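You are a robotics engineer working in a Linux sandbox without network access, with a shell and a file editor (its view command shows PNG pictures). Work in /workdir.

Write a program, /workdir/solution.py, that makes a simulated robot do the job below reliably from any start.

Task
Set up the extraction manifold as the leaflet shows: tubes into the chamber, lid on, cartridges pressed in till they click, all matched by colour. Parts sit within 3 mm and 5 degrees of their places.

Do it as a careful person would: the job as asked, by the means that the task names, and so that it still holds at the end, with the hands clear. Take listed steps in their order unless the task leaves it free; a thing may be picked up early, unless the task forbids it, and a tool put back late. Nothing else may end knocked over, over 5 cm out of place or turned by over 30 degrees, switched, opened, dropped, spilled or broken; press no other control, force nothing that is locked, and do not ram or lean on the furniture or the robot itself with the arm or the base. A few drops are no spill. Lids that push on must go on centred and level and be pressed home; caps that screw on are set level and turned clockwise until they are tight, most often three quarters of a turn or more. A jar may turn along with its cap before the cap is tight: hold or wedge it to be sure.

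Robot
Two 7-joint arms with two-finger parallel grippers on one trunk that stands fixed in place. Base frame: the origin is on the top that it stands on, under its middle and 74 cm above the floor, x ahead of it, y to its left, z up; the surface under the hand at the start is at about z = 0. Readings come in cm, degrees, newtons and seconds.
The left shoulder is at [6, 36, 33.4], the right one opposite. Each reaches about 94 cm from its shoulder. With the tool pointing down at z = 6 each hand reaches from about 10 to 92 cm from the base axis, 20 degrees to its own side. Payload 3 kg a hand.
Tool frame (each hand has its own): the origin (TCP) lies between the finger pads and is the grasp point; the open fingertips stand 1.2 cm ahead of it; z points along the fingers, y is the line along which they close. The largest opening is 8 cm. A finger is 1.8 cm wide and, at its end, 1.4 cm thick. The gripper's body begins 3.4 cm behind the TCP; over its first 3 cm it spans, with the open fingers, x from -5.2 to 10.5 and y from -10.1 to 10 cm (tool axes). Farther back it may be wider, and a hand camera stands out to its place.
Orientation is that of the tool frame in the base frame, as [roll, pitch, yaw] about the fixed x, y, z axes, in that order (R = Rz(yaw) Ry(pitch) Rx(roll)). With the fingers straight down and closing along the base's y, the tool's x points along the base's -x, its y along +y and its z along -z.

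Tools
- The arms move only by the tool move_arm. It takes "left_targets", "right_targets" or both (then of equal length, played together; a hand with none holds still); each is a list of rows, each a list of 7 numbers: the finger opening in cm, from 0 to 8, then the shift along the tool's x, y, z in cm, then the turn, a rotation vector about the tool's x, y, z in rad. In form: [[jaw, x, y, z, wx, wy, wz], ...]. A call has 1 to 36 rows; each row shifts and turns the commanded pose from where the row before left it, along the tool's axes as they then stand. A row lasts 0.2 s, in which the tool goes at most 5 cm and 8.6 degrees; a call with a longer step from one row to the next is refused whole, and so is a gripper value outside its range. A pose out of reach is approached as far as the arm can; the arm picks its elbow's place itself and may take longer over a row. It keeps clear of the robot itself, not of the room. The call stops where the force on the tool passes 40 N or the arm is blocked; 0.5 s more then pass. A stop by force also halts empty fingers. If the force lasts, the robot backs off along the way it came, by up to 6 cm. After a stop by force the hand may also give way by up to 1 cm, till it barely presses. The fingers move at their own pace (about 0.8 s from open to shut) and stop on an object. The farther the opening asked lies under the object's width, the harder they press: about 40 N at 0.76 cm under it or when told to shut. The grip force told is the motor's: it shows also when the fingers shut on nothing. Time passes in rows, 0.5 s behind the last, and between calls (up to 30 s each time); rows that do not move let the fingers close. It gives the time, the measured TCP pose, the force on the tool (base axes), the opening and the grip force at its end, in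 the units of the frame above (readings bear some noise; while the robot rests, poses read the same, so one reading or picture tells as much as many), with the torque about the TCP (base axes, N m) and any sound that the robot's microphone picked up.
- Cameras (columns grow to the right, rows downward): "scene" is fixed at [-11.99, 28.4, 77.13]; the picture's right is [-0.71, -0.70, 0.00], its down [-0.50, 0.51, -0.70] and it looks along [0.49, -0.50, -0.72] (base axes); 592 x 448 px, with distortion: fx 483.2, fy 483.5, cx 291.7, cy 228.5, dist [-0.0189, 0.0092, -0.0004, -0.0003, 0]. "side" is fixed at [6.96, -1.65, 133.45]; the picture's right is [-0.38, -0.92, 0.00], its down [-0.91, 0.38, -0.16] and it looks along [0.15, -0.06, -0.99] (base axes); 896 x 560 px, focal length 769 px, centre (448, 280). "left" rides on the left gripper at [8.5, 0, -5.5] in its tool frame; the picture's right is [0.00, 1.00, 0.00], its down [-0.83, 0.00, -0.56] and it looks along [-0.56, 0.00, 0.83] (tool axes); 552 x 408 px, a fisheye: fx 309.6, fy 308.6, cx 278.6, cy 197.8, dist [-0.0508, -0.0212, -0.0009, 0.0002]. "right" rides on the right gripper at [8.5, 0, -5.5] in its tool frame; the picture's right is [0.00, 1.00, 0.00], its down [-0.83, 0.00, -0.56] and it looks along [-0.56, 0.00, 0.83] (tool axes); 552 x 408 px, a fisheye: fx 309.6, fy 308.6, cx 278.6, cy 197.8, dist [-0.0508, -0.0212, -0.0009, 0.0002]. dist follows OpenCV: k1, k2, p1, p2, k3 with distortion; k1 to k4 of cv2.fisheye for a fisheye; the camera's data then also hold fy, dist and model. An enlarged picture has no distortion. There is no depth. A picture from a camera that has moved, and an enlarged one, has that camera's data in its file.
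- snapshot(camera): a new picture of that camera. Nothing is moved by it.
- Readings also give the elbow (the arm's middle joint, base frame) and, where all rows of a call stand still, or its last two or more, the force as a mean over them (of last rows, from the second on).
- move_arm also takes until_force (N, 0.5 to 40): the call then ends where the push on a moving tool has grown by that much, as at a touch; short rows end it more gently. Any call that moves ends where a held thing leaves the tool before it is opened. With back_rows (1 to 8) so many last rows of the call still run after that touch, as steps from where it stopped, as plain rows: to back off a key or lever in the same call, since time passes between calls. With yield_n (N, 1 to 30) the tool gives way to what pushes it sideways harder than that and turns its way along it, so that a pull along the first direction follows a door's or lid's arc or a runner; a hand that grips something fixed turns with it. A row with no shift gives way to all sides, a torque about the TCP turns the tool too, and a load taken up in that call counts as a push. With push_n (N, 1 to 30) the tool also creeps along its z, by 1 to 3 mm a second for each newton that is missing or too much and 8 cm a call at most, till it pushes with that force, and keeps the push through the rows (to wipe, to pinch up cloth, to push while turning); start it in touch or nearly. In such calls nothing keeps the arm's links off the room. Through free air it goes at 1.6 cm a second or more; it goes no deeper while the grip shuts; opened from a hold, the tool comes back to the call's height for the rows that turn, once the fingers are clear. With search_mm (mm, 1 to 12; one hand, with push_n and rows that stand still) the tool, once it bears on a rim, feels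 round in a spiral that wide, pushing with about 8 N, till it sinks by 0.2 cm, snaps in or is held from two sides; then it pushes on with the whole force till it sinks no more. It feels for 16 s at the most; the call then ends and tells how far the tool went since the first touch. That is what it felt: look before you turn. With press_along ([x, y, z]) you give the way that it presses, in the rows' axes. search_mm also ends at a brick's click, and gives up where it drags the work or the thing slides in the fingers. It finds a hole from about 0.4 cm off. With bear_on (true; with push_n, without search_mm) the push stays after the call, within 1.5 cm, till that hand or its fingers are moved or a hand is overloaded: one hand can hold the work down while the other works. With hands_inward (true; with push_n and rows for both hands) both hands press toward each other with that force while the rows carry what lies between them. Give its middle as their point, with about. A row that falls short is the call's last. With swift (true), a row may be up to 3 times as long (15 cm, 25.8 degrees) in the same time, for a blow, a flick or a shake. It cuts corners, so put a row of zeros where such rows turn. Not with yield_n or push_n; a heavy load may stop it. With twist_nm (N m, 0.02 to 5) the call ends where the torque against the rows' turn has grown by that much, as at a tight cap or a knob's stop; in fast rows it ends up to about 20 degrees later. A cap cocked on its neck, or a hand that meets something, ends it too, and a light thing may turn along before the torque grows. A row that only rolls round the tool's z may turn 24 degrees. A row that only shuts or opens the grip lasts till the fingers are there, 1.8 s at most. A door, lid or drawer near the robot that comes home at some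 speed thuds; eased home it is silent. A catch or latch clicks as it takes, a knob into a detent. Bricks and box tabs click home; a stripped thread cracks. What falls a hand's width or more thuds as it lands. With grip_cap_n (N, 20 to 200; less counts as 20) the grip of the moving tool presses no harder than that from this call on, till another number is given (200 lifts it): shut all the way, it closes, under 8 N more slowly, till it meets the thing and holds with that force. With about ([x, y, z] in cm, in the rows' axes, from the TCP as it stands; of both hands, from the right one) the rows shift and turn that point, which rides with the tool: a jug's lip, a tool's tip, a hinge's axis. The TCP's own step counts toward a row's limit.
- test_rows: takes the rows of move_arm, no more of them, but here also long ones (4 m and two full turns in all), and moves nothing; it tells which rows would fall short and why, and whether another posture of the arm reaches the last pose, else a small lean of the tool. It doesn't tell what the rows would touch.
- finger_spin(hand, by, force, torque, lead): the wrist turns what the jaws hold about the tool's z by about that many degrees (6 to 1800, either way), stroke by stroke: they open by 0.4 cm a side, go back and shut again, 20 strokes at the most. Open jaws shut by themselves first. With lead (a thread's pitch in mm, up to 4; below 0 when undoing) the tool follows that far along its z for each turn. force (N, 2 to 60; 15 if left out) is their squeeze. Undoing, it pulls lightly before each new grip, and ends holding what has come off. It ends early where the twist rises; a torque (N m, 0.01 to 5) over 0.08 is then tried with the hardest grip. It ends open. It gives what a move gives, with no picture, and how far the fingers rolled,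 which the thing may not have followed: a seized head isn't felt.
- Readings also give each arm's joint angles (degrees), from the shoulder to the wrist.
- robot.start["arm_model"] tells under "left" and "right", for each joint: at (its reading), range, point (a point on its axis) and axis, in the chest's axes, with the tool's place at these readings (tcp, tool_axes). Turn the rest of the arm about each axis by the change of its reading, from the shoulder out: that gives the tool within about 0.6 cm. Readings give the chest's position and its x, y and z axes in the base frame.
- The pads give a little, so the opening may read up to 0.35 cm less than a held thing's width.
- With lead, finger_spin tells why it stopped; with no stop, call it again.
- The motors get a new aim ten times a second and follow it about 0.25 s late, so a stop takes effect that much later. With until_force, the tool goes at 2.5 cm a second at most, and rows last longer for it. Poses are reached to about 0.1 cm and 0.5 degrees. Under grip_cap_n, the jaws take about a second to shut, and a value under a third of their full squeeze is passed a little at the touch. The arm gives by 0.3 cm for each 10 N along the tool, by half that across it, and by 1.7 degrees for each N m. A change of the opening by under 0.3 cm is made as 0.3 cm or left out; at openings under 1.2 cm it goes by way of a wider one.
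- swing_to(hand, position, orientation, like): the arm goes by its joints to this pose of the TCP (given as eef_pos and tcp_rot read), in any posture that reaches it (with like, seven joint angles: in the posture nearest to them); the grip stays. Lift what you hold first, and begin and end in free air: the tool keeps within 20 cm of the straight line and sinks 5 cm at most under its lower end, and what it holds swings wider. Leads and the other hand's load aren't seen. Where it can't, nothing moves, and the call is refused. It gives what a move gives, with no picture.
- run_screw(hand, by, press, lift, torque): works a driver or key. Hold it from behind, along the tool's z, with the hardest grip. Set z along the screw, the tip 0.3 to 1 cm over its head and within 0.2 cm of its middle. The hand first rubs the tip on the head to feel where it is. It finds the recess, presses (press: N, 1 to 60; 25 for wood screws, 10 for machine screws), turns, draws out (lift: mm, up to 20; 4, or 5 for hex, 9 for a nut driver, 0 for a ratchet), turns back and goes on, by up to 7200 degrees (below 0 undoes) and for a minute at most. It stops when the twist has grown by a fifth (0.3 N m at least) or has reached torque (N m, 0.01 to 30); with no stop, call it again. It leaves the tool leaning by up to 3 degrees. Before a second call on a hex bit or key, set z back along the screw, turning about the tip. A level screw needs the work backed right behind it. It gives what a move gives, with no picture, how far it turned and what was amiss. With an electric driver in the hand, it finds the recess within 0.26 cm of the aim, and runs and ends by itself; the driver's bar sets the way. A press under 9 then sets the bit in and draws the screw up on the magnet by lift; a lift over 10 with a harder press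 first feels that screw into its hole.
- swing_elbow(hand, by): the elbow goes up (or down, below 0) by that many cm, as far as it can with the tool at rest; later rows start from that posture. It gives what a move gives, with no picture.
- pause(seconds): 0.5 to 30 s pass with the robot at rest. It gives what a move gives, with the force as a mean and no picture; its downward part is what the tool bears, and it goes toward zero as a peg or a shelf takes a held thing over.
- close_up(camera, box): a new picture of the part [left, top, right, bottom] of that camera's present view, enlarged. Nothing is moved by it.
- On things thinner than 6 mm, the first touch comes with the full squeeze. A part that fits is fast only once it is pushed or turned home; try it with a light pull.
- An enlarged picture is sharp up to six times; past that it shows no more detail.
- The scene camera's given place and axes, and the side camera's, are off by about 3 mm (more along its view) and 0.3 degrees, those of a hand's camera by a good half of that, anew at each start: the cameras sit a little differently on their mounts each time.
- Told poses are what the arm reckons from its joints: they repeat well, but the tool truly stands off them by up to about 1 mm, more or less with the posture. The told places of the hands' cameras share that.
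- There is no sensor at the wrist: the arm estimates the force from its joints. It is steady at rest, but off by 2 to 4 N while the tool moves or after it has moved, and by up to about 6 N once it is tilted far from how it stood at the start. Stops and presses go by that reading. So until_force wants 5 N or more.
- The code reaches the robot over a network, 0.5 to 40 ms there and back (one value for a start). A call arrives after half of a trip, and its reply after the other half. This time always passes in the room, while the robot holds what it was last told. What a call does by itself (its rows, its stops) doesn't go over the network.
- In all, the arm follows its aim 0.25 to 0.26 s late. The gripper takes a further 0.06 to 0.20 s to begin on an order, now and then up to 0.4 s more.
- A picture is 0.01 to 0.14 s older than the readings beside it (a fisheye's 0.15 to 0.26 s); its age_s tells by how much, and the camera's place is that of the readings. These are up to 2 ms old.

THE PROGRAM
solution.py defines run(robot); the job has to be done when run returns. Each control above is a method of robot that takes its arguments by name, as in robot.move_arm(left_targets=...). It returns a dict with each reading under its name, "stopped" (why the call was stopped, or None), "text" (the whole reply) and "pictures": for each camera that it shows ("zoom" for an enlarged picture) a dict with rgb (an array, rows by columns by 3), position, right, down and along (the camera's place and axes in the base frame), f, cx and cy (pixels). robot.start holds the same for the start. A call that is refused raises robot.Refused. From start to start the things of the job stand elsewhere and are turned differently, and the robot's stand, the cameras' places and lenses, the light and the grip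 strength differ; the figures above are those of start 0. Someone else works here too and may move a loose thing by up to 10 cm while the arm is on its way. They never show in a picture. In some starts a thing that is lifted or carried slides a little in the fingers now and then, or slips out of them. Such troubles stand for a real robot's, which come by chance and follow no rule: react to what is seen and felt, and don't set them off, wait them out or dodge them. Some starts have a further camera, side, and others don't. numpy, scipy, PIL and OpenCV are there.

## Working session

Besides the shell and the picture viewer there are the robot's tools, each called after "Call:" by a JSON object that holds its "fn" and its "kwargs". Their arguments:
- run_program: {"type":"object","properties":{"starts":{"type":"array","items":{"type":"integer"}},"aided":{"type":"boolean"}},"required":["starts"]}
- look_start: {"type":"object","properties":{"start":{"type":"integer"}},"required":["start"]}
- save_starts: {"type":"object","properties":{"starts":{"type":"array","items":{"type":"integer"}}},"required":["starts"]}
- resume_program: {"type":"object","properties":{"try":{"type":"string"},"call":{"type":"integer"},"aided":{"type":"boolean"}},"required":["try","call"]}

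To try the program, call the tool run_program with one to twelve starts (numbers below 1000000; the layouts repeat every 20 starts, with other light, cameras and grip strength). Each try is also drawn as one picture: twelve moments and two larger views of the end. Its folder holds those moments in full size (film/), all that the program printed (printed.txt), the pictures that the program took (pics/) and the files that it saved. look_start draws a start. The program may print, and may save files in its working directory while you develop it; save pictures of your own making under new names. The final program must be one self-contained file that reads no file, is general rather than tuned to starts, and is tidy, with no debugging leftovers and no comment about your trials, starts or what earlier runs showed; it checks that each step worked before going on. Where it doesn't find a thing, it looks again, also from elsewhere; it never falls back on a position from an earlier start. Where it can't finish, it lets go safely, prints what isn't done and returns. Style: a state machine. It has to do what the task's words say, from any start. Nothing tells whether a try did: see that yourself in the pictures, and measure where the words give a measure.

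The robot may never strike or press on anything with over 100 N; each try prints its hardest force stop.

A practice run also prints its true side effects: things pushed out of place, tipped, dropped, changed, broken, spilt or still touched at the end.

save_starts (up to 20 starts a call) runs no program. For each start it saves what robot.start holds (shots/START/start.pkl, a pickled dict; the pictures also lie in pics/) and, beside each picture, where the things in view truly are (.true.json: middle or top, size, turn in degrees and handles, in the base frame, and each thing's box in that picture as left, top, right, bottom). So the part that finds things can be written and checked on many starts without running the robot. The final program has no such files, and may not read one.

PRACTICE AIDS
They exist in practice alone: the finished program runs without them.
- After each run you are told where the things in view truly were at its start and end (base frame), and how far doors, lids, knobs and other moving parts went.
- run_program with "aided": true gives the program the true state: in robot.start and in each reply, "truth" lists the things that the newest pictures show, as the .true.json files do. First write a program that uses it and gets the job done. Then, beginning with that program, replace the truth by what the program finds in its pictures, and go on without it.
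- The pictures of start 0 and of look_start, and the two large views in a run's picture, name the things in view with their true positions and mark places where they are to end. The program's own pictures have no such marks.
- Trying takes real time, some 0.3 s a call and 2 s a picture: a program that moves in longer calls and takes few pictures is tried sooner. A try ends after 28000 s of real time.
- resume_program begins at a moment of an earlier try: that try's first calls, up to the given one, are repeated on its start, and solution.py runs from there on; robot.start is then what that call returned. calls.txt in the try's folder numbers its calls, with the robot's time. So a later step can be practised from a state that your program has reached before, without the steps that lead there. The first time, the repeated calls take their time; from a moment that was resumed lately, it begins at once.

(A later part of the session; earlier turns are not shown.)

```bash
cd /workdir && cat src/f_search.py src/g_hands.py src/h_bench.py
```

```text
# --------------------------------------------------------------------------- finding things

def spots(pictures, colour, height, solids, radius=0.0):
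    """Places at this height where the pictures agree on a patch that no solid explains.

    With a radius, the patch is taken to be on the near side of an upright cylinder.
    """
    seen = []
    for picture in pictures:
        patches = picture.patches(colour)
        patches = patches[picture.shows(picture.on_level(patches, 0), solids)]
        points = picture.on_level(patches, height)
        seen.append(points + 0.8 * radius * unit((points - picture.eye) * [1, 1, 0]))
    points = np.vstack(seen)
    points = points[(np.abs(points[:, :2] - [30, 0]) < [27, 65]).all(1)]
    views, votes, pull = np.zeros(len(points)), np.zeros(len(points)), np.zeros_like(points)
    for picture, own in zip(pictures, seen):
        views += picture.shows(picture.on_level(picture.project(points), 0), solids)
        if len(own) and len(points):
            misses = own[np.linalg.norm(own - points[:, None], axis=2).argmin(1)] - points
            vote = np.maximum(0, 1 - (misses ** 2).sum(1) / 1.8)
            votes += vote
            pull += vote[:, None] * misses
    found = []
    for i in np.argsort(-votes):
        point = points[i] + pull[i] / votes[i]
        agreed = views[i] < 3 or votes[i] > 1.4
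        if agreed and all(np.linalg.norm(point - other) > 0.6 for other in found):
            found.append(point)
    return found


def row_guesses(pictures, foot, height, solids):
    """Poses for a thing at height 'foot' that bears the four colours in a row."""
    found = {colour: spots(pictures, colour, foot + height, solids) for colour in COLOURS}
    for a, b in itertools.combinations(COLOURS, 2):
        for p, q in itertools.product(found[a], found[b]):
            axis = unit(p - q)
            if abs(np.linalg.norm(p - q) - (PLACES[a] - PLACES[b])) < 0.7:
                x, y, _ = (p + q - axis * (PLACES[a] + PLACES[b])) / 2
                yield flat(x, y, foot, np.degrees(np.arctan2(axis[1], axis[0])))


def rod_guesses(pictures, rod, solids):
    """Poses for a tube or cartridge that stands in its holder or lies."""
    band = np.mean(rod.BAND)
    for point in spots(pictures, rod.colour, rod.STORED + band, solids, rod.RADIUS):
        yield shift(*point[:2], rod.STORED)
    for height in (1.0, 1.9):
        for point in spots(pictures, rod.colour, height, solids):
            lying = [flat(*point, yaw) @ turn('y', 90) @ shift(0, 0, -band)
                     for yaw in range(0, 180, 15)]
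            pose = max(lying, key=lambda pose: contrast(rod, pose, pictures))
            yield pose
            yield from rod.mistakable(pose)


def best_fit(thing, guesses, pictures, solids, taken=(), tries=24):
    """Fits the most promising guesses; gives the best pose, or None where none agrees."""
    tried, fits = [], []

    def attempt(guess):
        guess, slack = thing.settle(guess)
        pose, share, hits = fit(thing, guess, pictures, slack, solids)
        if share > 0.6 * thing.SHARE and gap(guess, pose)[0] > 0.25:
            pose, share, hits = fit(thing, pose, pictures, slack, solids)
        good = (thing.agrees(pose, share, hits, pictures)
                and clearance(apply(pose, thing.MIDDLE), taken) > 0)
        fits.append((good, share ** 2 * hits, pose))

    for guess in sorted(guesses, key=lambda pose: -contrast(thing, pose, pictures)):
        gaps = [gap(guess, other) for other in tried]
        if len(tried) < tries and all(d > 0.6 or a > 4 for d, a in gaps):
            tried.append(guess)
            attempt(guess)
    for _, _, pose in sorted(fits, key=lambda found: found[:2])[-3:]:
        for other in thing.mistakable(pose):
            attempt(other)
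    good, _, pose = max(fits, key=lambda found: found[:2], default=(False, 0, None))
    return pose if good else None


def board_guesses(pictures, board, taken):
    """Poses at which the pictures show a slate-blue border of the board's size."""
    cell, corner = 0.4, np.array([0.0, -70.0])
    grid = np.stack(np.meshgrid(np.arange(160), np.arange(350), indexing='ij'), -1) * cell + corner
    points = np.dstack([grid, np.full(grid.shape[:2], board.TOP)])
    votes, views = np.zeros((2, *grid.shape[:2]), np.float32)
    for picture in pictures:
        shown = picture.shows(points.reshape(-1, 3)).reshape(votes.shape)
        red, green, blue = cv2.split(picture.colour_at(points))
        bluish = np.clip((blue - red - 3) / (0.12 * blue + 1), 0, 1)
        votes += shown * bluish * (abs(red + blue - 2 * green) < 15)
        views += shown
    slate = votes / np.maximum(views, 1.5)
    for solid in taken:
        slate[solid.distance(points) < 0.5] = 0
    patch = (np.indices((71, 71, 1)).transpose(1, 2, 3, 0)[:, :, 0] - [35, 35, 0]) * cell
    for yaw in range(0, 180, 5):
        beyond = (np.abs(apply(turn('z', -yaw), patch)[..., :2]) - board.HALF).max(-1)
        border = np.where(np.abs(beyond) < 1.2, -np.sign(beyond), 0).astype(np.float32)
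        match = cv2.filter2D(slate, -1, border / (border > 0).sum())
        peaks = (match == cv2.dilate(match, np.ones((31, 31)))) & (match > 0.15)
        yield from (flat(x, y, 0, yaw) for x, y in grid[peaks])


def landmarks(pictures):
    """Points above the bench that two pictures both show, from the texture round them."""
    sift, matcher = cv2.SIFT_create(1500), cv2.BFMatcher(crossCheck=True)
    marked = [(p, *sift.detectAndCompute(np.uint8(np.clip(p.rgb.mean(2), 0, 255)), None))
              for p in pictures]
    found = [np.zeros((0, 3))]
    for (a, keys_a, looks_a), (b, keys_b, looks_b) in itertools.combinations(marked, 2):
        if keys_a and keys_b and np.linalg.norm(b.eye - a.eye) > 3:
            pairs = matcher.match(looks_a, looks_b)
            u = a.rays(np.array([keys_a[m.queryIdx].pt for m in pairs]))
            v = b.rays(np.array([keys_b[m.trainIdx].pt for m in pairs]))
            normal = np.cross(u, v)
            depth = (np.cross(b.eye - a.eye, v) * normal).sum(1) / ((normal ** 2).sum(1) + 1e-9)
            points = a.eye + depth[:, None] * u
            meet = np.abs(unit(normal) @ (b.eye - a.eye)) < 0.15
            found.append(points[meet & (points[:, 2] > 1) & (points[:, 2] < 27)])
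    return np.vstack(found)


def find_leaflet(leaflet, pictures):
    """Finds the leaflet as the leaning plane that holds the most landmarks."""
    points = landmarks(pictures)
    points = points[(points[:, 0] > 25) & (points[:, 0] < 80)]
    most = 15
    for yaw in range(-50, 51) if len(points) else ():
        local = apply(turn('z', -yaw), points)
        foot = local[:, 0] - local[:, 2] * np.tan(np.radians(leaflet.LEAN))
        near = np.abs(foot[:, None] - foot) < 0.3
        on_it = near[near.sum(1).argmax()]
        if on_it.sum() > most:
            most = on_it.sum()
            leaflet.pose = turn('z', yaw) @ shift(np.median(foot[on_it]), 0, 0)
            leaflet.span(*np.percentile(local[on_it, 1], [1, 99]))
    return most > 15


# --------------------------------------------------------------------------- the hands

class Trouble(Exception):
    """A step did not go as it should."""


class Refusal(Trouble):
    """The robot did not accept a call."""


class OutOfReach(Trouble):
    """An arm does not get to a pose, and nothing has been disturbed."""

    def __init__(self, arm, pose):
        super().__init__(f'the {arm.hand} hand does not get where it is needed')
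        self.arm, self.pose = arm, pose


class Arm:
    """One arm with its gripper and camera, and the part that it carries."""

    def __init__(self, robot, hand, readings):
        self.robot, self.hand, self.readings = robot, hand, readings
        self.kinematics = Kinematics(robot.start, hand)
        self.side = self.kinematics.side
        self.lens = robot.start['pictures'][hand]
        camera = shift(*self.lens['position'])
        camera[:3, :3] = np.transpose([self.lens[axis] for axis in ('right', 'down', 'along')])
        self.mount = inv(self.pose) @ camera
        self.gains = None
        self.opening, self.gripped = 8.0, 0.0
        self.part = self.held = self.taken = None
        self.parked = self.still = self.calibrated = self.clicked = False

    @property
    def pose(self):
        pose = shift(*self.readings[self.hand + '_eef_pos'])
        angles = self.readings[self.hand + '_tcp_rot']
        pose[:3, :3] = Rotation.from_euler('xyz', angles, degrees=True).as_matrix()
        return pose

    @property
    def joints(self):
        return np.array(self.readings[self.hand + '_joint angles'])

    @property
    def width(self):
        return self.readings[self.hand + '_grip_width']

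    def body(self):
        return placed(PALM + finger_solids(self.width), self.pose)

    def skin(self):
        """Points all over the hand and its part, in the tool's frame."""
        skin = hand_skin(self.width)
        return skin if self.part is None else np.vstack([skin, apply(self.held, self.part.skin)])

    def call(self, control, **arguments):
        try:
            reply = getattr(self.robot, control)(**arguments)
        except self.robot.Refused as refusal:
            raise Refusal(f'the {self.hand} arm refused a move: {refusal}')
        self.readings.update(reply)
        self.still = control == 'pause'
        self.clicked |= any(sound in str(reply.get('heard')) for sound in ('snap', 'click'))
        if self.part is not None:
            part = self.part
            part.pose = self.pose @ self.held
            if self.width < self.gripped - 0.7:
                self.part = part.pose = None
                raise Trouble(f'the {part.name} slipped out of the fingers')
        return reply

    def rows(self, poses, pace):
        rows, at = [], self.pose
        for goal in poses:
            distance, angle = gap(at, goal)
            count = int(np.ceil(max(distance / pace, angle / 8, 1)))
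            stops = [blend(at, goal, i / count) for i in range(count + 1)]
            rows += [[self.opening, *step_between(a, b).tolist()] for a, b in zip(stops, stops[1:])]
            at = goal
        return rows

    def follow(self, poses, pace=4.0, **limits):
        """Goes through the poses by 'pace' cm a row; gives the last reply."""
        rows = self.rows(poses, pace)
        self.parked = False
        for first in range(0, len(rows), 36):
            reply = self.call('move_arm', **{self.hand + '_targets': rows[first:first + 36]},
                              **limits)
            if reply['stopped']:
                break
        return reply

    def swing(self, pose, posture):
        angles = Rotation.from_matrix(pose[:3, :3]).as_euler('xyz', degrees=True)
        self.call('swing_to', hand=self.hand, position=pose[:3, 3].tolist(),
                  orientation=angles.tolist(), like=posture.tolist())

    def is_at(self, pose, within=0.4):
        distance, angle = gap(self.pose, pose)
        return distance < within and angle < 7 * within

    def rehearse(self, *poses):
        rows = self.rows(poses, 3.0)[:36]
        if 'fall short' in self.robot.test_rows(**{self.hand + '_targets': rows})['text']:
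            raise OutOfReach(self, poses[-1])

    def creep(self, *poses):
        """Goes slowly through poses near things, and backs off from any touch."""
        start = self.pose
        if self.follow(poses, 0.5, until_force=9)['stopped'] and not self.is_at(poses[-1], 0.3):
            gone = gap(start, self.pose)[0]
            self.follow([blend(self.pose, start, min(1.0, 1.5 / (gone + 0.01)))], 1.0)
            raise Trouble(f'the {self.hand} hand touched something on its way')
        if not self.is_at(poses[-1]):
            raise Trouble(f'the {self.hand} hand fell short')

    def press(self, depth, force, pace):
        """Goes straight down until the push has grown by the force; gives the reply."""
        goal = raised(self.pose, -depth)
        reply = self.follow([goal], pace, until_force=force)
        give = self.pose[2, 3] - goal[2, 3]
        if not reply['stopped'] and give > 0.15:
            self.follow([raised(self.pose, give)], 0.5)
        return reply

    def set_fingers(self, opening, **limits):
        self.opening = opening
        self.follow([self.pose], **limits)

    def grasp(self, part, width):
        """Shuts the fingers, softly at first; they have to stop at the part's width."""
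        opening = self.opening
        for squeeze in (20, 200):
            self.set_fingers(0.0, grip_cap_n=squeeze)
        if abs(self.width - width) > 0.35:
            self.set_fingers(opening)
            raise Trouble(f'the fingers missed the {part.name}')
        held = inv(self.pose) @ part.pose
        self.held = self.taken = part.centred(held) if width == part.WIDTH else held
        self.part, self.gripped = part, self.width

    def release(self, opening):
        self.part = None
        self.set_fingers(opening)

    def window(self, points, margin):
        """The box in the fisheye picture that holds the points with a margin in cm."""
        local = apply(inv(self.pose @ self.mount), np.atleast_2d(points))
        off_axis = np.hypot(local[:, :1], local[:, 1:2]) + 1e-9
        angle = np.arctan2(off_axis, local[:, 2:])
        angle *= 1 + self.lens['dist'][0] * angle ** 2 + self.lens['dist'][1] * angle ** 4
        pixels = [self.lens['cx'], self.lens['cy']] + self.lens['f'] * angle * local[:, :2] / off_axis
        border = self.lens['f'] * margin / np.linalg.norm(local, axis=1, keepdims=True)
        low = np.clip((pixels - border).min(0), [70, 0], [420, 320])
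        high = np.clip((pixels + border).max(0), low + 60, [484, 384])
        return [int(v) for v in (*low, *high)]

    def zoom(self, window):
        if not self.still:
            self.call('pause', seconds=0.5)
        return self.robot.close_up(camera=self.hand, box=window)['pictures']['zoom']

    def develop(self, data, tool):
        return Picture(data, tool @ self.mount, self.gains, placed(finger_solids(self.width), tool))

    def look(self, points, margin=1.0):
        data = self.zoom(self.window(points, margin))
        return self.develop(data, self.pose)

    def calibrate(self):
        """Finds how the camera sits on its mount, from the sight of the open finger pads."""
        windows = [self.window(apply(self.pose, [0, y, 0.2]), 1.7) for y in (-4.4, 4.4)]
        pictures = [Picture(self.zoom(window), np.eye(4), 1) for window in windows]
        pose, share, _ = fit(Pads(self.mount), np.eye(4), pictures, [0.18] * 6)
        if share > 0.8:
            self.mount, self.calibrated = self.mount @ inv(pose), True

    def refit(self, picture):
        """Measures how the part sits in the fingers: as it was taken, lower, or slid aside."""
        part, fits = self.part, []
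        for aside, slack in ((0, part.SNUG), (0, part.SLID), (-0.7, part.SLID), (0.7, part.SLID)):
            for lower in (0, 0.5, 1.0):
                guess = raised(self.pose @ shift(aside, 0, 0) @ self.taken, -lower)
                pose, share, hits = fit(part, guess, [picture], slack, reach=0.45)
                if part.agrees(pose, share, hits, [picture]):
                    fits.append((share + 0.08 * (slack is part.SNUG), pose))
        if not fits:
            raise Trouble(f'the {part.name} is not seen in the fingers')
        part.pose = max(fits, key=lambda found: found[0])[1]
        self.held = inv(self.pose) @ part.pose


# --------------------------------------------------------------------------- the bench

FIXTURES = [box((-20, 120), (-100, 100), (-10, 0)), box((-5, 8), (-5, 5), (0, 70)),
            cylinder(11.7, 0, 40, 6, 36), cylinder(11.7, 0, 40, 6, -36)]


class Bench:
    """What is known of the things on the bench."""

    def __init__(self):
        self.chamber, self.lid = Chamber('chamber'), Lid('lid')
        self.leaflet = Leaflet('leaflet')
        self.tubes = [Tube(f'{colour} tube', colour) for colour in COLOURS]
        self.cartridges = [Cartridge(f'{colour} cartridge', colour) for colour in COLOURS]
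        self.tray, self.holder = Tray('tray'), Holder('tube holder')
        self.parts = [*self.tubes, self.lid, *self.cartridges]
        self.things = [self.chamber, self.leaflet, self.tray, self.holder, *self.parts]
        self.placed, self.done = set(), set()
        self.decoys = collections.defaultdict(list)

    def due(self):
        """The parts of the first step that is not finished."""
        for step in (self.tubes, [self.lid], self.cartridges):
            if left := [part for part in step if part not in self.done]:
                return left
        return []

    def base(self):
        """What shows where the manifold stands."""
        return self.lid if self.lid in self.done else self.chamber

    def seat(self, part):
        """Where a part belongs."""
        if part is self.lid:
            return self.chamber.pose @ shift(0, 0, part.SEAT)
        base = self.lid if part in self.cartridges else self.chamber
        return base.pose @ shift(PLACES[part.colour], 0, part.SEAT)

    def misfit(self, part):
        """How far a part's middle is from its place, and by how much it leans."""
        seat = self.seat(part)
        offset = apply(part.pose, part.MIDDLE) - apply(seat, part.MIDDLE)
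        return np.linalg.norm(offset), tilt_between(part.pose, seat)

    def in_place(self, part, within):
        distance, tilt = self.misfit(part)
        return distance < within and tilt < 6

    def obstacles(self, *but):
        return FIXTURES + [s for thing in self.things if thing not in but for s in thing.body()]

    def occluders(self, thing):
        return [s for other in self.things if other.opaque and other is not thing
                for s in other.body()]

    def deck(self):
        """The height of the tallest loose thing, wherever it may stand by now."""
        if self.placed & set(self.cartridges):
            return Lid.SEAT + Cartridge.SEAT
        return Lid.SEAT + Lid.PORT if self.lid in self.placed else Chamber.RIM

    def guesses(self, thing, pictures):
        screen = self.leaflet.body()
        if thing is self.chamber:
            heights = thing.RACK, Tube.SEAT + Tube.MIDDLE[2]
            return [pose for z in heights for pose in row_guesses(pictures, 0, z, screen)]
        if thing is self.lid:
            levels = [(z, 3.3) for z in (0, Board.TOP, 2.0, thing.SEAT, thing.SEAT + 0.6)]
            if thing in self.done:
                levels = [(thing.SEAT, 3.3), (thing.SEAT, Cartridge.SEAT + Cartridge.MIDDLE[2])]
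            return [pose for level in levels for pose in row_guesses(pictures, *level, screen)]
        if isinstance(thing, Board):
            return board_guesses(pictures, thing, self.tray.body() if thing is self.holder else [])
        return rod_guesses(pictures, thing, screen + self.look_alikes(thing))

    def look_alikes(self, rod):
        """Solids round whatever else bears the colour of this tube or cartridge."""
        twin = self.cartridges[COLOURS.index(rod.colour)]
        likes = [(self.lid, cylinder(1.0, 2.3, 3.9, PLACES[rod.colour])),
                 (self.chamber, box((-9.3, 9.3), (-4.3, 4.3), (0, Chamber.RIM))),
                 (twin, cylinder(1.1, -4, -0.8))]
        return self.decoys[rod] + [solid.moved(thing.pose) for thing, solid in likes
                                   if thing is not rod and thing.pose is not None]

    def locate(self, thing, pictures, afresh=False):
        """Finds a thing where it was last, or afresh anywhere in the pictures."""
        guesses = [] if thing.pose is None else [thing.pose]
        if afresh:
            guesses += self.guesses(thing, pictures)
        taken = self.look_alikes(thing) if afresh and isinstance(thing, Rod) else []
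        pose = best_fit(thing, guesses, pictures, self.occluders(thing), taken)
        if pose is None and taken and thing in self.due() and self.base().pose is not None:
            holes = [self.base().pose @ shift(x, 0, thing.SEAT + 0.2) for x in PLACES.values()]
            pose = best_fit(thing, holes, pictures, self.occluders(thing))
        if pose is not None:
            self.put(thing, pose)
        return pose is not None

    def put(self, thing, pose):
        """Notes a thing's pose; what is already assembled goes with it."""
        thing.pose = pose
        if thing is self.lid and pose[2, 3] > thing.SEAT - 0.5:
            if thing in self.done or self.chamber.pose is None:
                self.chamber.pose = flat(*pose[:2, 3], 0, yaw_of(pose))
        if thing in (self.chamber, self.lid):
            for part in self.done - {self.lid}:
                part.pose = self.seat(part)

    def read(self, pictures, held=None):
        """Finds everything afresh; what the pictures do not show is forgotten."""
        find_leaflet(self.leaflet, pictures)
        loose = [thing for thing in (self.lid, *self.cartridges, self.tray, self.holder, *self.tubes)
                 if thing not in self.done and thing is not held]
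        for thing in loose:
            thing.pose = None
        for thing in (self.base(), *loose):
            if not self.locate(thing, pictures, afresh=True):
                thing.pose = None
```

```bash
cd /workdir && cat src/i_plans.py src/j_pilot.py
```

```text
# --------------------------------------------------------------------------- planning

LEANS = (0, 10, -10, 20, -20, 30, -30, -40)
RUN_UP, HEADROOM, STAND_OFF = 2.5, 2.0, 6.0
REGRIP_COST = 7.0

Pick = collections.namedtuple('Pick', 'arm part grip opening width regrip')


def cheapest(options, surcharge=lambda option: 0):
    """The cheapest of the (cost, option) pairs, once the options' surcharges are added."""
    best = np.inf, None
    for cost, option in sorted(options, key=lambda pair: pair[0]):
        if cost >= best[0]:
            break
        cost += surcharge(option)
        if cost < best[0]:
            best = cost, option
    return best


def crowding(skins, poses, solids):
    """A cost that grows as the skins, at these poses, come near to the solids."""
    rooms = {}
    for skin, pose in itertools.product(skins, poses):
        points = apply(pose, skin)
        for solid in near(solids, points, 1.0):
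            rooms[solid] = min(rooms.get(solid, 1.0), solid.distance(points).min())
            if rooms[solid] < 0.05:
                return np.inf
    return sum(0.4 / room - 0.4 for room in rooms.values())


def leaning(lean):
    return (lean / 16) ** 2


def from_the_top(grip):
    return grip[2, 2] < -0.7


def lying_grips(rod):
    """Cost, grip, opening and width of the ways to take a lying rod from above."""
    above = np.degrees(np.arctan2(-rod.pose[2, 1], -rod.pose[2, 0]))
    for roll, side, back in itertools.product((0, 10, -10, 20, -20), (1, -1), (0.5, 0.65, 0.8)):
        spun = turn('z', above + roll + 90 - 90 * side)
        cost = leaning(roll) + 20 * (back - 0.5) ** 2
        for depth, tilt, opening in itertools.product(
                (1.2, 1.8, 2.4, 3.0, 3.7, 4.2, 4.8, 5.4, 5.9), (75, 90, 105), (2.8, 2.3)):
            grip = drawn_back(spun @ pointing_down((0, 0, -depth), 0, side * tilt), back)
            more = leaning(tilt - 90) / 2 + min(1.0, (depth - 4.6) ** 2 / 2) + 2 * (2.8 - opening)
            yield cost + more, grip, opening, rod.WIDTH
        endways = spun @ pointing_down((0, 0, -rod.LENGTH / 2), 0, side * 90) @ turn('z', 90)
        yield cost + 3, drawn_back(endways, back), 8.0, rod.LENGTH


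class Planner:
    """Chooses which hand takes a part and how, and how it is handed over and put in."""

    def __init__(self, bench, arms):
        self.bench, self.arms = bench, arms
        self.shunned = []

    def shun(self, arm, tool):
        """Notes a pose that went badly, so that others are preferred."""
        self.shunned.append((arm, tool))

    def other(self, arm):
        return self.arms[1 - self.arms.index(arm)]

    def aloft(self, pose, skin):
        """The pose raised so far that the skin passes over all loose things."""
        lowest = apply(pose, skin)[:, 2].min()
        return raised(pose, max(0.0, self.bench.deck() + HEADROOM - lowest))

    def strain(self, arm, tool, lift):
        """How awkward it is to reach a pose from that far above."""
        strain = 0.0
        for height in (0, lift / 2, lift):
            if strain < np.inf:
                strain = max(strain, arm.kinematics.solve(raised(tool, height))[1])
        for other, pose in self.shunned:
            if other is arm and np.hypot(*(pose - tool)[:2, 3]) < 3:
                strain += 1 + 1.5 * (tilt_between(pose, tool) < 6) + 3 * (gap(pose, tool)[1] < 20)
        return strain

    def taking(self, pick, obstacles):
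        """The cost of bringing the hand to a part, shutting it and lifting."""
        tool = pick.part.pose @ pick.grip
        start = drawn_back(tool, RUN_UP)
        way_in = [tool, drawn_back(tool, RUN_UP / 2), *(raised(start, z) for z in (0, 3, 7))]
        cost = crowding([finger_skin(pick.opening), PALM_SKIN], way_in, obstacles)
        if cost < np.inf:
            cost += crowding([finger_skin(pick.width)], [tool, raised(tool, 2)], obstacles) / 3
        if cost < np.inf:
            cost += self.strain(pick.arm, tool, self.bench.deck() + HEADROOM + 7 - tool[2, 3])
        return cost

    def placing(self, arm, part, held):
        """The cost of putting a held part in, and the best spin of it about its own axis."""
        seat = self.bench.seat(part)
        obstacles, occluders = self.bench.obstacles(part), self.bench.occluders(part)
        lift = self.bench.deck() + HEADROOM - apply(seat, part.skin)[:, 2].min()
        watched = apply(seat, [(x, y, z) for x in (-1, 1) for y in (-1, 1) for z in (-6, -4)])

        def surcharge(spin):
            tool = seat @ turn('z', spin) @ inv(held)
            cost = crowding([finger_skin(part.OPEN_TO_LEAVE), PALM_SKIN],
                            [raised(tool, z) for z in (0, 1, 3)], obstacles)
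            if isinstance(part, Cartridge):
                eye = (raised(tool, 1.5) @ arm.mount)[:3, 3]
                cost += 3 * np.any([s.hides(eye, watched) for s in occluders], axis=0).mean()
            return cost + self.strain(arm, tool, lift) if cost < np.inf else cost

        def detour(spin):
            return gap(arm.pose, seat @ turn('z', spin) @ inv(held))[1] / 200 * (arm.part is part)

        return cheapest([(detour(spin), spin) for spin in part.SPINS], surcharge)

    def direct(self, arm, part):
        """The best way for one hand to take a part from the top and put it in."""
        best, obstacles = (np.inf, None), self.bench.obstacles(part)
        for lean in LEANS:
            for grip in part.top_grips(lean) if leaning(lean) < best[0] else ():
                cost = leaning(lean) + 0.3 * arm.parked + self.placing(arm, part, inv(grip))[0]
                picks = [(cost + more, Pick(arm, part, turn('z', spin) @ grip, opening, part.WIDTH,
                                            False))
                         for more, opening in ((0, part.OPEN_TO_TAKE), (5, part.OPEN_TO_LEAVE))
                         for spin in part.SPINS]
                picks = [pair for pair in picks if pair[0] < best[0]]
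                best = cheapest([best, cheapest(picks, lambda pick: self.taking(pick, obstacles))])
        return best

    def receiving(self, arm, rod):
        """The cost and the grip with which a hand best takes a rod over and puts it in."""
        options = [(leaning(lean), grip) for lean in LEANS for grip in rod.top_grips(lean)]
        return cheapest(options, lambda grip: self.placing(arm, rod, inv(grip))[0])

    def meeting(self, giver, rod, held, grip):
        """The cost of handing a rod over, and the giver's and the taker's poses for it."""
        taker = self.other(giver)
        giving_hand = PALM + finger_solids(rod.WIDTH)
        offsets = [held @ turn('z', spin) @ grip for spin in range(0, 360, 30)]
        offsets = [(crowding([finger_skin(rod.OPEN_TO_TAKE), finger_skin(rod.WIDTH), PALM_SKIN],
                             [offset, drawn_back(offset, RUN_UP)], giving_hand), offset)
                   for offset in offsets]
        if min(cost for cost, _ in offsets) == np.inf:
            return np.inf, None
        height, side = self.bench.deck() + HEADROOM + 7, np.sign(held[0, 2])
        options = []
        for x, y, yaw, slant in itertools.product((27, 35), (-9, 0, 9), (-30, 0, 30), (30, 45, 60)):
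            giving = pointing_down((x, y, height), yaw + 90 * side * giver.side, -side * slant)
            options.append((self.openness(giver, giving), giving))
        meetings = []
        for cost, giving in sorted(options, key=lambda pair: pair[0])[:8]:
            cost, taking = cheapest([(cost + more, giving @ offset) for more, offset in offsets],
                                    lambda pose: self.openness(taker, pose))
            meetings.append((cost, (giving, taking)))
        return cheapest(meetings)

    def openness(self, arm, tool):
        """The strain of working at a pose in free air; endless where things are near."""
        poses = tool, drawn_back(tool, STAND_OFF)
        strain = max(arm.kinematics.solve(pose)[1] for pose in poses)
        points = np.vstack([apply(pose, PALM_SKIN) for pose in poses])
        clear = strain < np.inf and clearance(points, self.bench.obstacles()) > HEADROOM
        return strain if clear else np.inf

    def lying(self, rod):
        """The best way to take a lying rod: to hand it over, or else to regrip it elsewhere."""
        obstacles = near(self.bench.obstacles(rod), rod.pose[None, :3, 3], 22)
        receiving = {arm: self.receiving(self.other(arm), rod) for arm in self.arms}

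        @functools.cache
        def onward(arm, depth, tilt):
            cost, grip = receiving[arm]
            held = inv(drawn_back(pointing_down((0, 0, -depth), 0, tilt), 0.6))
            return cost + self.meeting(arm, rod, held, grip)[0] if cost < np.inf else cost

        def surcharge(pick):
            cost = self.taking(pick, obstacles)
            if cost == np.inf or pick.regrip:
                return cost
            mouth = inv(pick.grip)[:3, 2]
            tilt = np.degrees(np.arctan2(-mouth[0], -mouth[2]))
            return cost + onward(pick.arm, round(-pick.grip[2, 3] * 2) / 2, round(tilt))

        options = []
        for (cost, grip, opening, width), arm in itertools.product(lying_grips(rod), self.arms):
            options.append((cost + REGRIP_COST, Pick(arm, rod, grip, opening, width, True)))
            if width == rod.WIDTH and grip[2, 3] < -3.3:
                options.append((cost, Pick(arm, rod, grip, opening, width, False)))
        return cheapest(options, surcharge)

    def pick(self, part):
        """The cost of the best way to fetch a part, and that way."""
        if part.pose[2, 2] > 0.8:
            return cheapest([self.direct(arm, part) for arm in self.arms])
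        return self.lying(part) if isinstance(part, Rod) else (np.inf, None)

    def viewpoint(self, part):
        """A hand and a pose from which a part's seat is seen well, across the row."""
        seat, skin = self.bench.seat(part), hand_skin(8.0)
        options = []
        for arm, side, off in itertools.product(self.arms, (90, -90), (0, 20, -20, 40, -40)):
            pose = self.aloft(pointing_down(seat[:3, 3], yaw_of(seat) + side + off), skin)
            cost = leaning(off / 2) + 3 * arm.parked + gap(arm.pose, pose)[1] / 120
            cost += crowding([skin], [pose], self.bench.leaflet.body())
            options.append((cost + arm.kinematics.solve(pose)[1], (arm, pose)))
        return cheapest(options)[1]

    def clear_spot(self, arm):
        """A tool pose at which the held part touches the bench, with room to take it anew."""
        attitude, skin = np.eye(4), arm.skin()
        if from_the_top(inv(arm.held)):
            attitude[:3, :3] = arm.held[:3, :3].T
        else:
            attitude[:3, :3] = Rotation.align_vectors(
                [[1, 0, 0], UP], [arm.held[:3, 2], -UP], [1000, 1])[0].as_matrix()
            anew = pointing_down(apply(attitude @ arm.held, [0, 0, -4.6]) + 0.6 * UP)
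            skin = np.vstack([skin, apply(inv(attitude) @ anew, hand_skin(arm.part.OPEN_TO_TAKE))])
        height = -apply(attitude, arm.skin())[:, 2].min()
        obstacles = self.bench.obstacles(arm.part)[1:]
        places = np.array(list(itertools.product(range(18, 43, 2), range(-42, 43, 2))))
        order = np.argsort(np.linalg.norm(places - arm.pose[:2, 3], axis=1) + abs(places[:, 1]) / 2)
        for room in (2.0, 1.0):
            for x, y in places[order]:
                if clearance(np.array([x, y, 0.5]), obstacles, 5) < room + 1.5:
                    continue
                for tool in (flat(x, y, height, yaw) @ attitude for yaw in range(0, 360, 30)):
                    if (clearance(apply(tool, skin), obstacles) > room
                            and self.strain(arm, tool, self.bench.deck() + HEADROOM) < 2):
                        return tool
        return None


# --------------------------------------------------------------------------- travelling

SURVEY_WINDOW = [130, 0, 426, 290]
SURVEY_ROUNDS = [(34, 90), (24, 65), (41, 110)]


class Pilot:
    """Takes the hands from place to place, over the things on the bench."""

    def __init__(self, bench, planner):
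        self.bench, self.planner = bench, planner

    def rise(self, arm):
        above = self.planner.aloft(arm.pose, arm.skin())
        if not arm.is_at(above, 0.5):
            arm.follow([above], 1.5)

    def sweep(self, arm, goal, posture):
        """Follows the straight line between two postures, raised wherever it is too low."""
        skin, change = arm.skin(), posture - arm.joints
        tall = self.bench.leaflet.body() + self.planner.other(arm).body()
        distance, angle = gap(arm.pose, goal)
        far = distance > 13 or angle > 20 or abs(change[6]) > 90
        count = int(np.abs(change).max() / 6) + 2 if far else 2
        path = []
        for pose in arm.kinematics.chain(arm.joints + np.linspace(0 * change, change, count))[0][1:-1]:
            pose = self.planner.aloft(pose, skin)
            lifts = (z for z in range(25) if clearance(apply(raised(pose, z), skin), tall) > 1)
            path.append(raised(pose, next(lifts, 0)))
        if arm.follow(path + [goal], 4.0 if arm.part is None else 3.0)['stopped']:
            raise Trouble(f'the {arm.hand} arm was stopped on its way')
        sag = arm.kinematics.chain(posture)[1][2] - arm.kinematics.chain(arm.joints)[1][2]
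        if sag > 6:
            with contextlib.suppress(Refusal):
                arm.call('swing_elbow', hand=arm.hand, by=float(sag))

    def park(self, arm):
        if not arm.parked:
            self.rise(arm)
            rest = arm.kinematics.chain(RESTING)[0]
            self.sweep(arm, rest, RESTING)
            if np.abs(arm.joints - RESTING).max() > 30 and arm.pose[2, 3] > 45:
                with contextlib.suppress(Refusal):
                    arm.swing(rest, RESTING)
            arm.parked = True

    def travel(self, arm, goal, opening=None, alone=True, within=0.4):
        """Takes a hand to a pose in free air, with the other out of the way unless it is needed."""
        if alone:
            self.park(self.planner.other(arm))
        self.rise(arm)
        if opening is not None and arm.part is None:
            arm.opening = opening
        posture = arm.kinematics.solve(goal, arm.joints)[0]
        if posture is not None:
            self.sweep(arm, goal, posture)
            if not arm.is_at(goal, within):
                arm.follow([goal])
            if not arm.is_at(goal, within) and alone:
                arm.follow([raised(arm.pose, 10)])
                with contextlib.suppress(Refusal):
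                    arm.swing(raised(goal, 10), posture)
                    arm.follow([goal])
        if not arm.is_at(goal, within):
            raise OutOfReach(arm, goal)

    def two_views(self, arm, hover, points, margin=1.0):
        """Pictures of the points from both sides of a pose."""
        pictures, skin = [], hand_skin(8.0)
        for side in (1, -1):
            steps = [self.planner.aloft(hover @ shift(0, side * y, -2), skin) for y in (5, 3, 1)]
            free = (pose for pose in steps if arm.kinematics.solve(pose)[1] < 4
                    and clearance(apply(pose, skin), FIXTURES + self.bench.leaflet.body()) > 1)
            self.travel(arm, next(free, hover), 8.0, within=3.0)
            pictures.append(arm.look(points, margin))
        return pictures

    def overview(self, arm, x, yaw):
        """Pictures of the bench from a row of places across it."""
        shots = []
        for y in (46, 26, 6, -14):
            pose = pointing_down((x, arm.side * y, 38), -arm.side * yaw)
            if arm.kinematics.solve(pose)[1] < 3:
                self.travel(arm, pose, 8.0, within=3.0)
                if not arm.calibrated and arm.part is None:
                    arm.calibrate()
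                shots.append((arm.zoom(SURVEY_WINDOW), arm.pose))
        if arm.gains is None:
            pixels = np.vstack([data['rgb'].reshape(-1, 3)[::7] for data, _ in shots])
            arm.gains = 140 / np.median(pixels, 0)
        pictures = [arm.develop(*shot) for shot in shots]
        for picture, (_, tool) in zip(pictures, shots if arm.part is not None else ()):
            picture.blockers += placed(arm.part.solids, tool @ arm.held)
        return pictures
```

```bash
cd /workdir && cat src/k_job.py
```

```text
# --------------------------------------------------------------------------- the job

State = enum.Enum('State', 'PREPARE SURVEY CHOOSE INSPECT FETCH SET_DOWN HAND_OVER ALIGN INSERT '
                           'CHECK RECOVER GIVE_UP FINISH END')
SETBACKS_A_PART, SETBACKS_IN_ALL = 7, 24


class Job:
    """The state machine. Each state is a method that gives the next state or raises Trouble."""

    def __init__(self, robot):
        readings = dict(robot.start)
        self.arms = [Arm(robot, hand, readings) for hand in ('right', 'left')]
        self.bench = Bench()
        self.planner = Planner(self.bench, self.arms)
        self.pilot = Pilot(self.bench, self.planner)
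        self.arm = self.part = self.pick = self.spin = None
        self.pictures, self.in_doubt = [], True
        self.rounds = itertools.cycle(SURVEY_ROUNDS)
        self.setbacks, self.misses = collections.Counter(), collections.Counter()

    def run(self):
        state = State.PREPARE
        while state is not State.END:
            try:
                state = getattr(self, state.name.lower())()
            except Trouble as trouble:
                print(f'{state.name.lower()}: {trouble}')
                state = self.after_trouble(state, trouble)
        left = [part.name for part in self.bench.parts if part not in self.bench.done]
        print('Not done: ' + ', '.join(left) + '.' if left else 'The manifold is set up.')

    def after_trouble(self, state, trouble):
        if state in (State.GIVE_UP, State.FINISH):
            return State(state.value + 1)
        if isinstance(trouble, OutOfReach):
            self.planner.shun(trouble.arm, trouble.pose)
        self.in_doubt |= not isinstance(trouble, OutOfReach)
        self.setbacks[self.part] += 1
        spent = sum(self.setbacks.values()) > SETBACKS_IN_ALL
        return State.GIVE_UP if spent or self.setbacks[self.part] > SETBACKS_A_PART else State.RECOVER

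    @property
    def loaded(self):
        return next((arm for arm in self.arms if arm.part is not None), None)

    def prepare(self):
        """Both hands go up and out of the way."""
        for arm in self.arms:
            arm.follow([raised(arm.pose, max(0.0, 48 - arm.pose[2, 3]))])
        for arm in sorted(self.arms, key=lambda arm: -arm.side * arm.pose[1, 3]):
            self.pilot.park(arm)
        return State.SURVEY

    def survey(self):
        """Looks over the whole bench, and again from elsewhere while something is missing."""
        bench, loaded, pictures = self.bench, self.loaded, []
        for _ in SURVEY_ROUNDS:
            view = next(self.rounds)
            for arm in [loaded] if loaded else sorted(self.arms, key=lambda arm: arm.parked):
                pictures += self.pilot.overview(arm, *view)
            bench.read(pictures, loaded and loaded.part)
            wanted = [bench.base()] if loaded else [bench.base(), bench.leaflet, *bench.due()]
            if all(thing.pose is not None for thing in wanted):
                break
        else:
            bench.decoys.clear()
        if bench.base().pose is None:
            raise Trouble('the chamber is not found')
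        self.in_doubt = False
        return State.CHOOSE

    def choose(self):
        """Goes on with what is held, or plans the easiest part of the step that is due."""
        if self.loaded:
            self.arm = self.loaded
            if from_the_top(inv(self.arm.held)):
                return State.ALIGN
            return State.SET_DOWN if self.pick.regrip else State.HAND_OVER
        due = self.bench.due()
        if not due:
            return State.FINISH
        found = [part for part in due if part.pose is not None]
        for part in found:
            if isinstance(part, Tube) and self.bench.in_place(part, 0.6):
                self.part = part
                return State.CHECK
        for group in ([part for part in found if part.pose[2, 2] > 0.8], found):
            self.pick = cheapest([self.planner.pick(part) for part in group])[1]
            if self.pick is not None:
                self.arm, self.part = self.pick.arm, self.pick.part
                return State.INSPECT
        self.part = due[0]
        raise Trouble(f'the {found[0].name} cannot be reached' if found
                      else f'the {due[0].name} is not found')

    def confirm(self, thing, pictures, within):
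        """Measures a thing anew; it has to be about where it was."""
        before = apply(thing.pose, thing.MIDDLE)
        if (not self.bench.locate(thing, pictures)
                or np.linalg.norm(apply(thing.pose, thing.MIDDLE) - before) > within):
            raise Trouble(f'the {thing.name} is not where it was')

    def inspect(self):
        """Measures the part from close by, and for a lying one also what lies round it."""
        bench, part = self.bench, self.part
        lying = not from_the_top(self.pick.grip)
        hover = self.planner.aloft(drawn_back(part.pose @ self.pick.grip, RUN_UP), hand_skin(8.0))
        self.pictures = self.pilot.two_views(self.arm, hover, apply(part.pose, part.skin),
                                             4.0 if lying else 1.5)
        if not bench.locate(part, self.pictures):
            if lying:
                bench.decoys[part].append(cylinder(4, 0, 3, *apply(part.pose, part.MIDDLE)[:2]))
            raise Trouble(f'the {part.name} is not where it was')
        if lying:
            for thing in (bench.tray, *bench.due()):
                if thing is not part and thing.pose is not None:
                    bench.locate(thing, self.pictures)
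            self.pick = self.planner.pick(part)[1]
            if self.pick is None:
                raise Trouble(f'the {part.name} cannot be reached')
            self.arm = self.pick.arm
        return State.FETCH

    def fetch(self):
        """Comes down on the part, looks once more, takes it and lifts it."""
        arm, part, grip, opening, width, _ = self.pick
        start = raised(drawn_back(part.pose @ grip, RUN_UP), 1.0)
        self.pilot.travel(arm, self.planner.aloft(start, hand_skin(opening)), opening)
        arm.rehearse(start, drawn_back(part.pose @ grip, RUN_UP), part.pose @ grip)
        arm.creep(start)
        picture = arm.look(apply(part.pose, part.skin))
        self.confirm(part, [picture], 0.6)
        self.confirm(part, self.pictures + [picture], 0.6)
        tool = part.pose @ grip
        try:
            arm.creep(drawn_back(tool, RUN_UP), tool)
            arm.grasp(part, width)
        except Trouble:
            self.planner.shun(arm, tool)
            raise
        if isinstance(part, Cartridge) and self.bench.in_place(part, 1.0):
            return State.INSERT
        arm.follow([raised(arm.pose, 3.0)], 0.6)
        self.pilot.rise(arm)
        return State.CHOOSE

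    def set_down(self):
        """Lays what is held on a clear part of the bench."""
        arm = self.loaded
        tool = self.planner.clear_spot(arm)
        if tool is None:
            raise Trouble(f'there is no room to put the {arm.part.name} down')
        self.pilot.travel(arm, self.planner.aloft(tool, arm.skin()))
        arm.creep(raised(tool, 1.2))
        arm.press(1.8, 5, 0.1)
        arm.release(min(8.0, arm.width + 1.4))
        arm.creep(raised(arm.pose, 3.0))
        self.misses[self.part] += 1
        if self.misses[self.part] > 4:
            raise Trouble(f'no good grip on the {self.part.name} is found')
        return State.CHOOSE

    def hand_over(self):
        """The other hand takes the rod from the top, as it has to be held to go in."""
        giver, taker, rod = self.arm, self.planner.other(self.arm), self.part
        grip = self.planner.receiving(taker, rod)[1]
        poses = None if grip is None else self.planner.meeting(giver, rod, giver.held, grip)[1]
        if poses is None or self.setbacks[rod] % 3 == 2:
            return State.SET_DOWN
        giving, taking = poses
        grip = inv(giving @ giver.held) @ taking
        self.pilot.travel(giver, giving)
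        self.pilot.travel(taker, drawn_back(taking, STAND_OFF), rod.OPEN_TO_TAKE, alone=False)
        pictures = []
        for arm, other, back in ((giver, taker, None), (taker, giver, None), (taker, giver, 3.2)):
            if back is not None:
                self.measure_offered(rod, pictures, (0.3, 0.15, 0.3, 1, 4, 1))
                taker.creep(drawn_back(rod.pose @ grip, back))
            pictures.append(arm.look(apply(rod.pose, rod.skin)))
            pictures[-1].blockers += other.body()
        self.measure_offered(rod, pictures[1:], (0.15, 0.15, 0.15, 1, 1, 1))
        taker.creep(drawn_back(rod.pose @ grip, RUN_UP), rod.pose @ grip)
        taker.grasp(rod, rod.WIDTH)
        giver.release(rod.OPEN_TO_TAKE)
        giver.follow([drawn_back(giver.pose, STAND_OFF)], 1.0)
        return State.CHOOSE

    def measure_offered(self, rod, pictures, slack):
        pose, share, hits = fit(rod, rod.pose, pictures, slack, reach=0.7)
        if not rod.agrees(pose, share, hits, pictures):
            raise Trouble(f'the {rod.name} is not seen in the other hand')
        rod.pose = pose

    def aim(self, height):
        """The tool's pose that holds the part this high over its seat."""
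        seat = self.bench.seat(self.part)
        return raised(seat @ turn('z', self.spin) @ inv(self.arm.held), height)

    def sight(self, within):
        """Measures the held part and the manifold in one picture."""
        arm, part, base = self.arm, self.part, self.bench.base()
        picture = arm.look(np.vstack([apply(thing.pose, thing.skin) for thing in (part, base)]))
        arm.refit(picture)
        self.confirm(base, [picture], within)

    def align(self):
        """Carries the part to the manifold and lines it up just over its seat."""
        arm, part = self.arm, self.part
        self.spin = self.planner.placing(arm, part, arm.held)[1]
        if self.spin is None:
            return State.SET_DOWN
        self.pilot.travel(arm, self.planner.aloft(self.aim(part.VANTAGE), arm.skin()))
        self.sight(1.0)
        arm.rehearse(self.aim(0))
        arm.creep(self.aim(arm.part.pose[2, 3] - self.bench.seat(part)[2, 3]), self.aim(part.POISE))
        for _ in range(3):
            if part is self.bench.lid:
                arm.refit(arm.look(apply(part.pose, part.skin)))
            else:
                self.sight(0.4)
            foot = apply(inv(self.bench.seat(part)) @ part.pose, part.FOOT)
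            if np.hypot(*foot[:2]) < part.TOLERANCE and self.bench.misfit(part)[1] < part.SKEW:
                break
            arm.creep(self.aim(part.POISE + 0.3), self.aim(part.POISE))
        return State.INSERT

    def height(self):
        return self.part.pose[2, 3] - self.bench.seat(self.part)[2, 3]

    def insert(self):
        """Feels the part into its seat, presses it home, lets go and draws the hand off."""
        arm, part = self.arm, self.part
        seated = self.press_cartridge() if isinstance(part, Cartridge) else self.lower_part()
        if not seated:
            arm.follow([raised(arm.pose, 1.0)], 0.5)
            self.misses[part] += 1
            if self.misses[part] % 3 == 0:
                raise Trouble(f'the {part.name} does not go in')
            return State.ALIGN
        arm.release(part.OPEN_TO_LEAVE)
        self.bench.placed.add(part)
        arm.creep(raised(arm.pose, 3.5))
        return State.CHECK

    def lower_part(self):
        """Lowers a tube or the lid until it touches, and pushes it down the rest of the way."""
        arm, part = self.arm, self.part
        if not arm.press(self.height() + 0.9, 6, 0.2)['stopped'] or self.height() > part.ENTERED:
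            return False
        if part is self.bench.lid or self.height() > 0.15:
            arm.press(self.height() + 1.2, part.PUSH, 0.1)
        return self.height() < part.SEATED

    def press_cartridge(self):
        """Finds the port with the tip and presses till it clicks, or is seen to be home."""
        arm, part = self.arm, self.part
        arm.clicked = False
        arm.press(self.height() + 0.3, 6, 0.07)
        if not arm.clicked and abs(self.height() - part.ENTERED) > 0.13:
            down = inv(arm.pose)[:3, :3] @ -UP
            arm.follow([arm.pose] * 3, push_n=20, search_mm=3.5, press_along=down.tolist())
        for force in (27, 34):
            if not arm.clicked and self.height() < part.ENTERED + 0.13:
                arm.press(self.height() + 1.5, force, 0.07)
        if not arm.clicked:
            self.sight(0.6)
        return arm.clicked or self.bench.in_place(part, 0.2)

    def check(self):
        """Looks whether the part sits in its place now that the hand has let go."""
        bench, part, base = self.bench, self.part, self.bench.base()
        view = self.planner.viewpoint(part)
        if view is None:
            raise Trouble(f'the {part.name} cannot be looked at')
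        points = np.vstack([apply(thing.pose, thing.skin) for thing in (part, base)])
        pictures = self.pilot.two_views(*view, points)
        if part is not bench.lid:
            self.confirm(base, pictures, 1.0)
        part.pose, share, hits = fit(part, bench.seat(part), pictures, (0.3, 0.3, 0.3, 3, 3, 1),
                                     bench.occluders(part))
        if not (part.agrees(part.pose, 1.2 * share, hits, pictures) and bench.in_place(part, 0.35)):
            raise Trouble(f'the {part.name} does not sit in its place')
        bench.done.add(part)
        bench.put(part, part.pose if part is bench.lid else bench.seat(part))
        return State.CHOOSE

    def recover(self):
        """Draws the hands clear, so that the bench can be looked over again."""
        for arm in sorted(self.arms, key=lambda arm: arm.part is not None):
            if not arm.parked:
                if arm.part is None:
                    arm.follow([drawn_back(arm.pose, 3.5)], 1.0)
                self.pilot.park(arm)
        return State.SURVEY if self.in_doubt else State.CHOOSE

    def give_up(self):
        self.recover()
        if self.loaded:
            self.set_down()
        return State.FINISH

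    def finish(self):
        for arm in self.arms:
            if arm.part is None:
                self.pilot.park(arm)
        return State.END


def run(robot):
    Job(robot).run()
```

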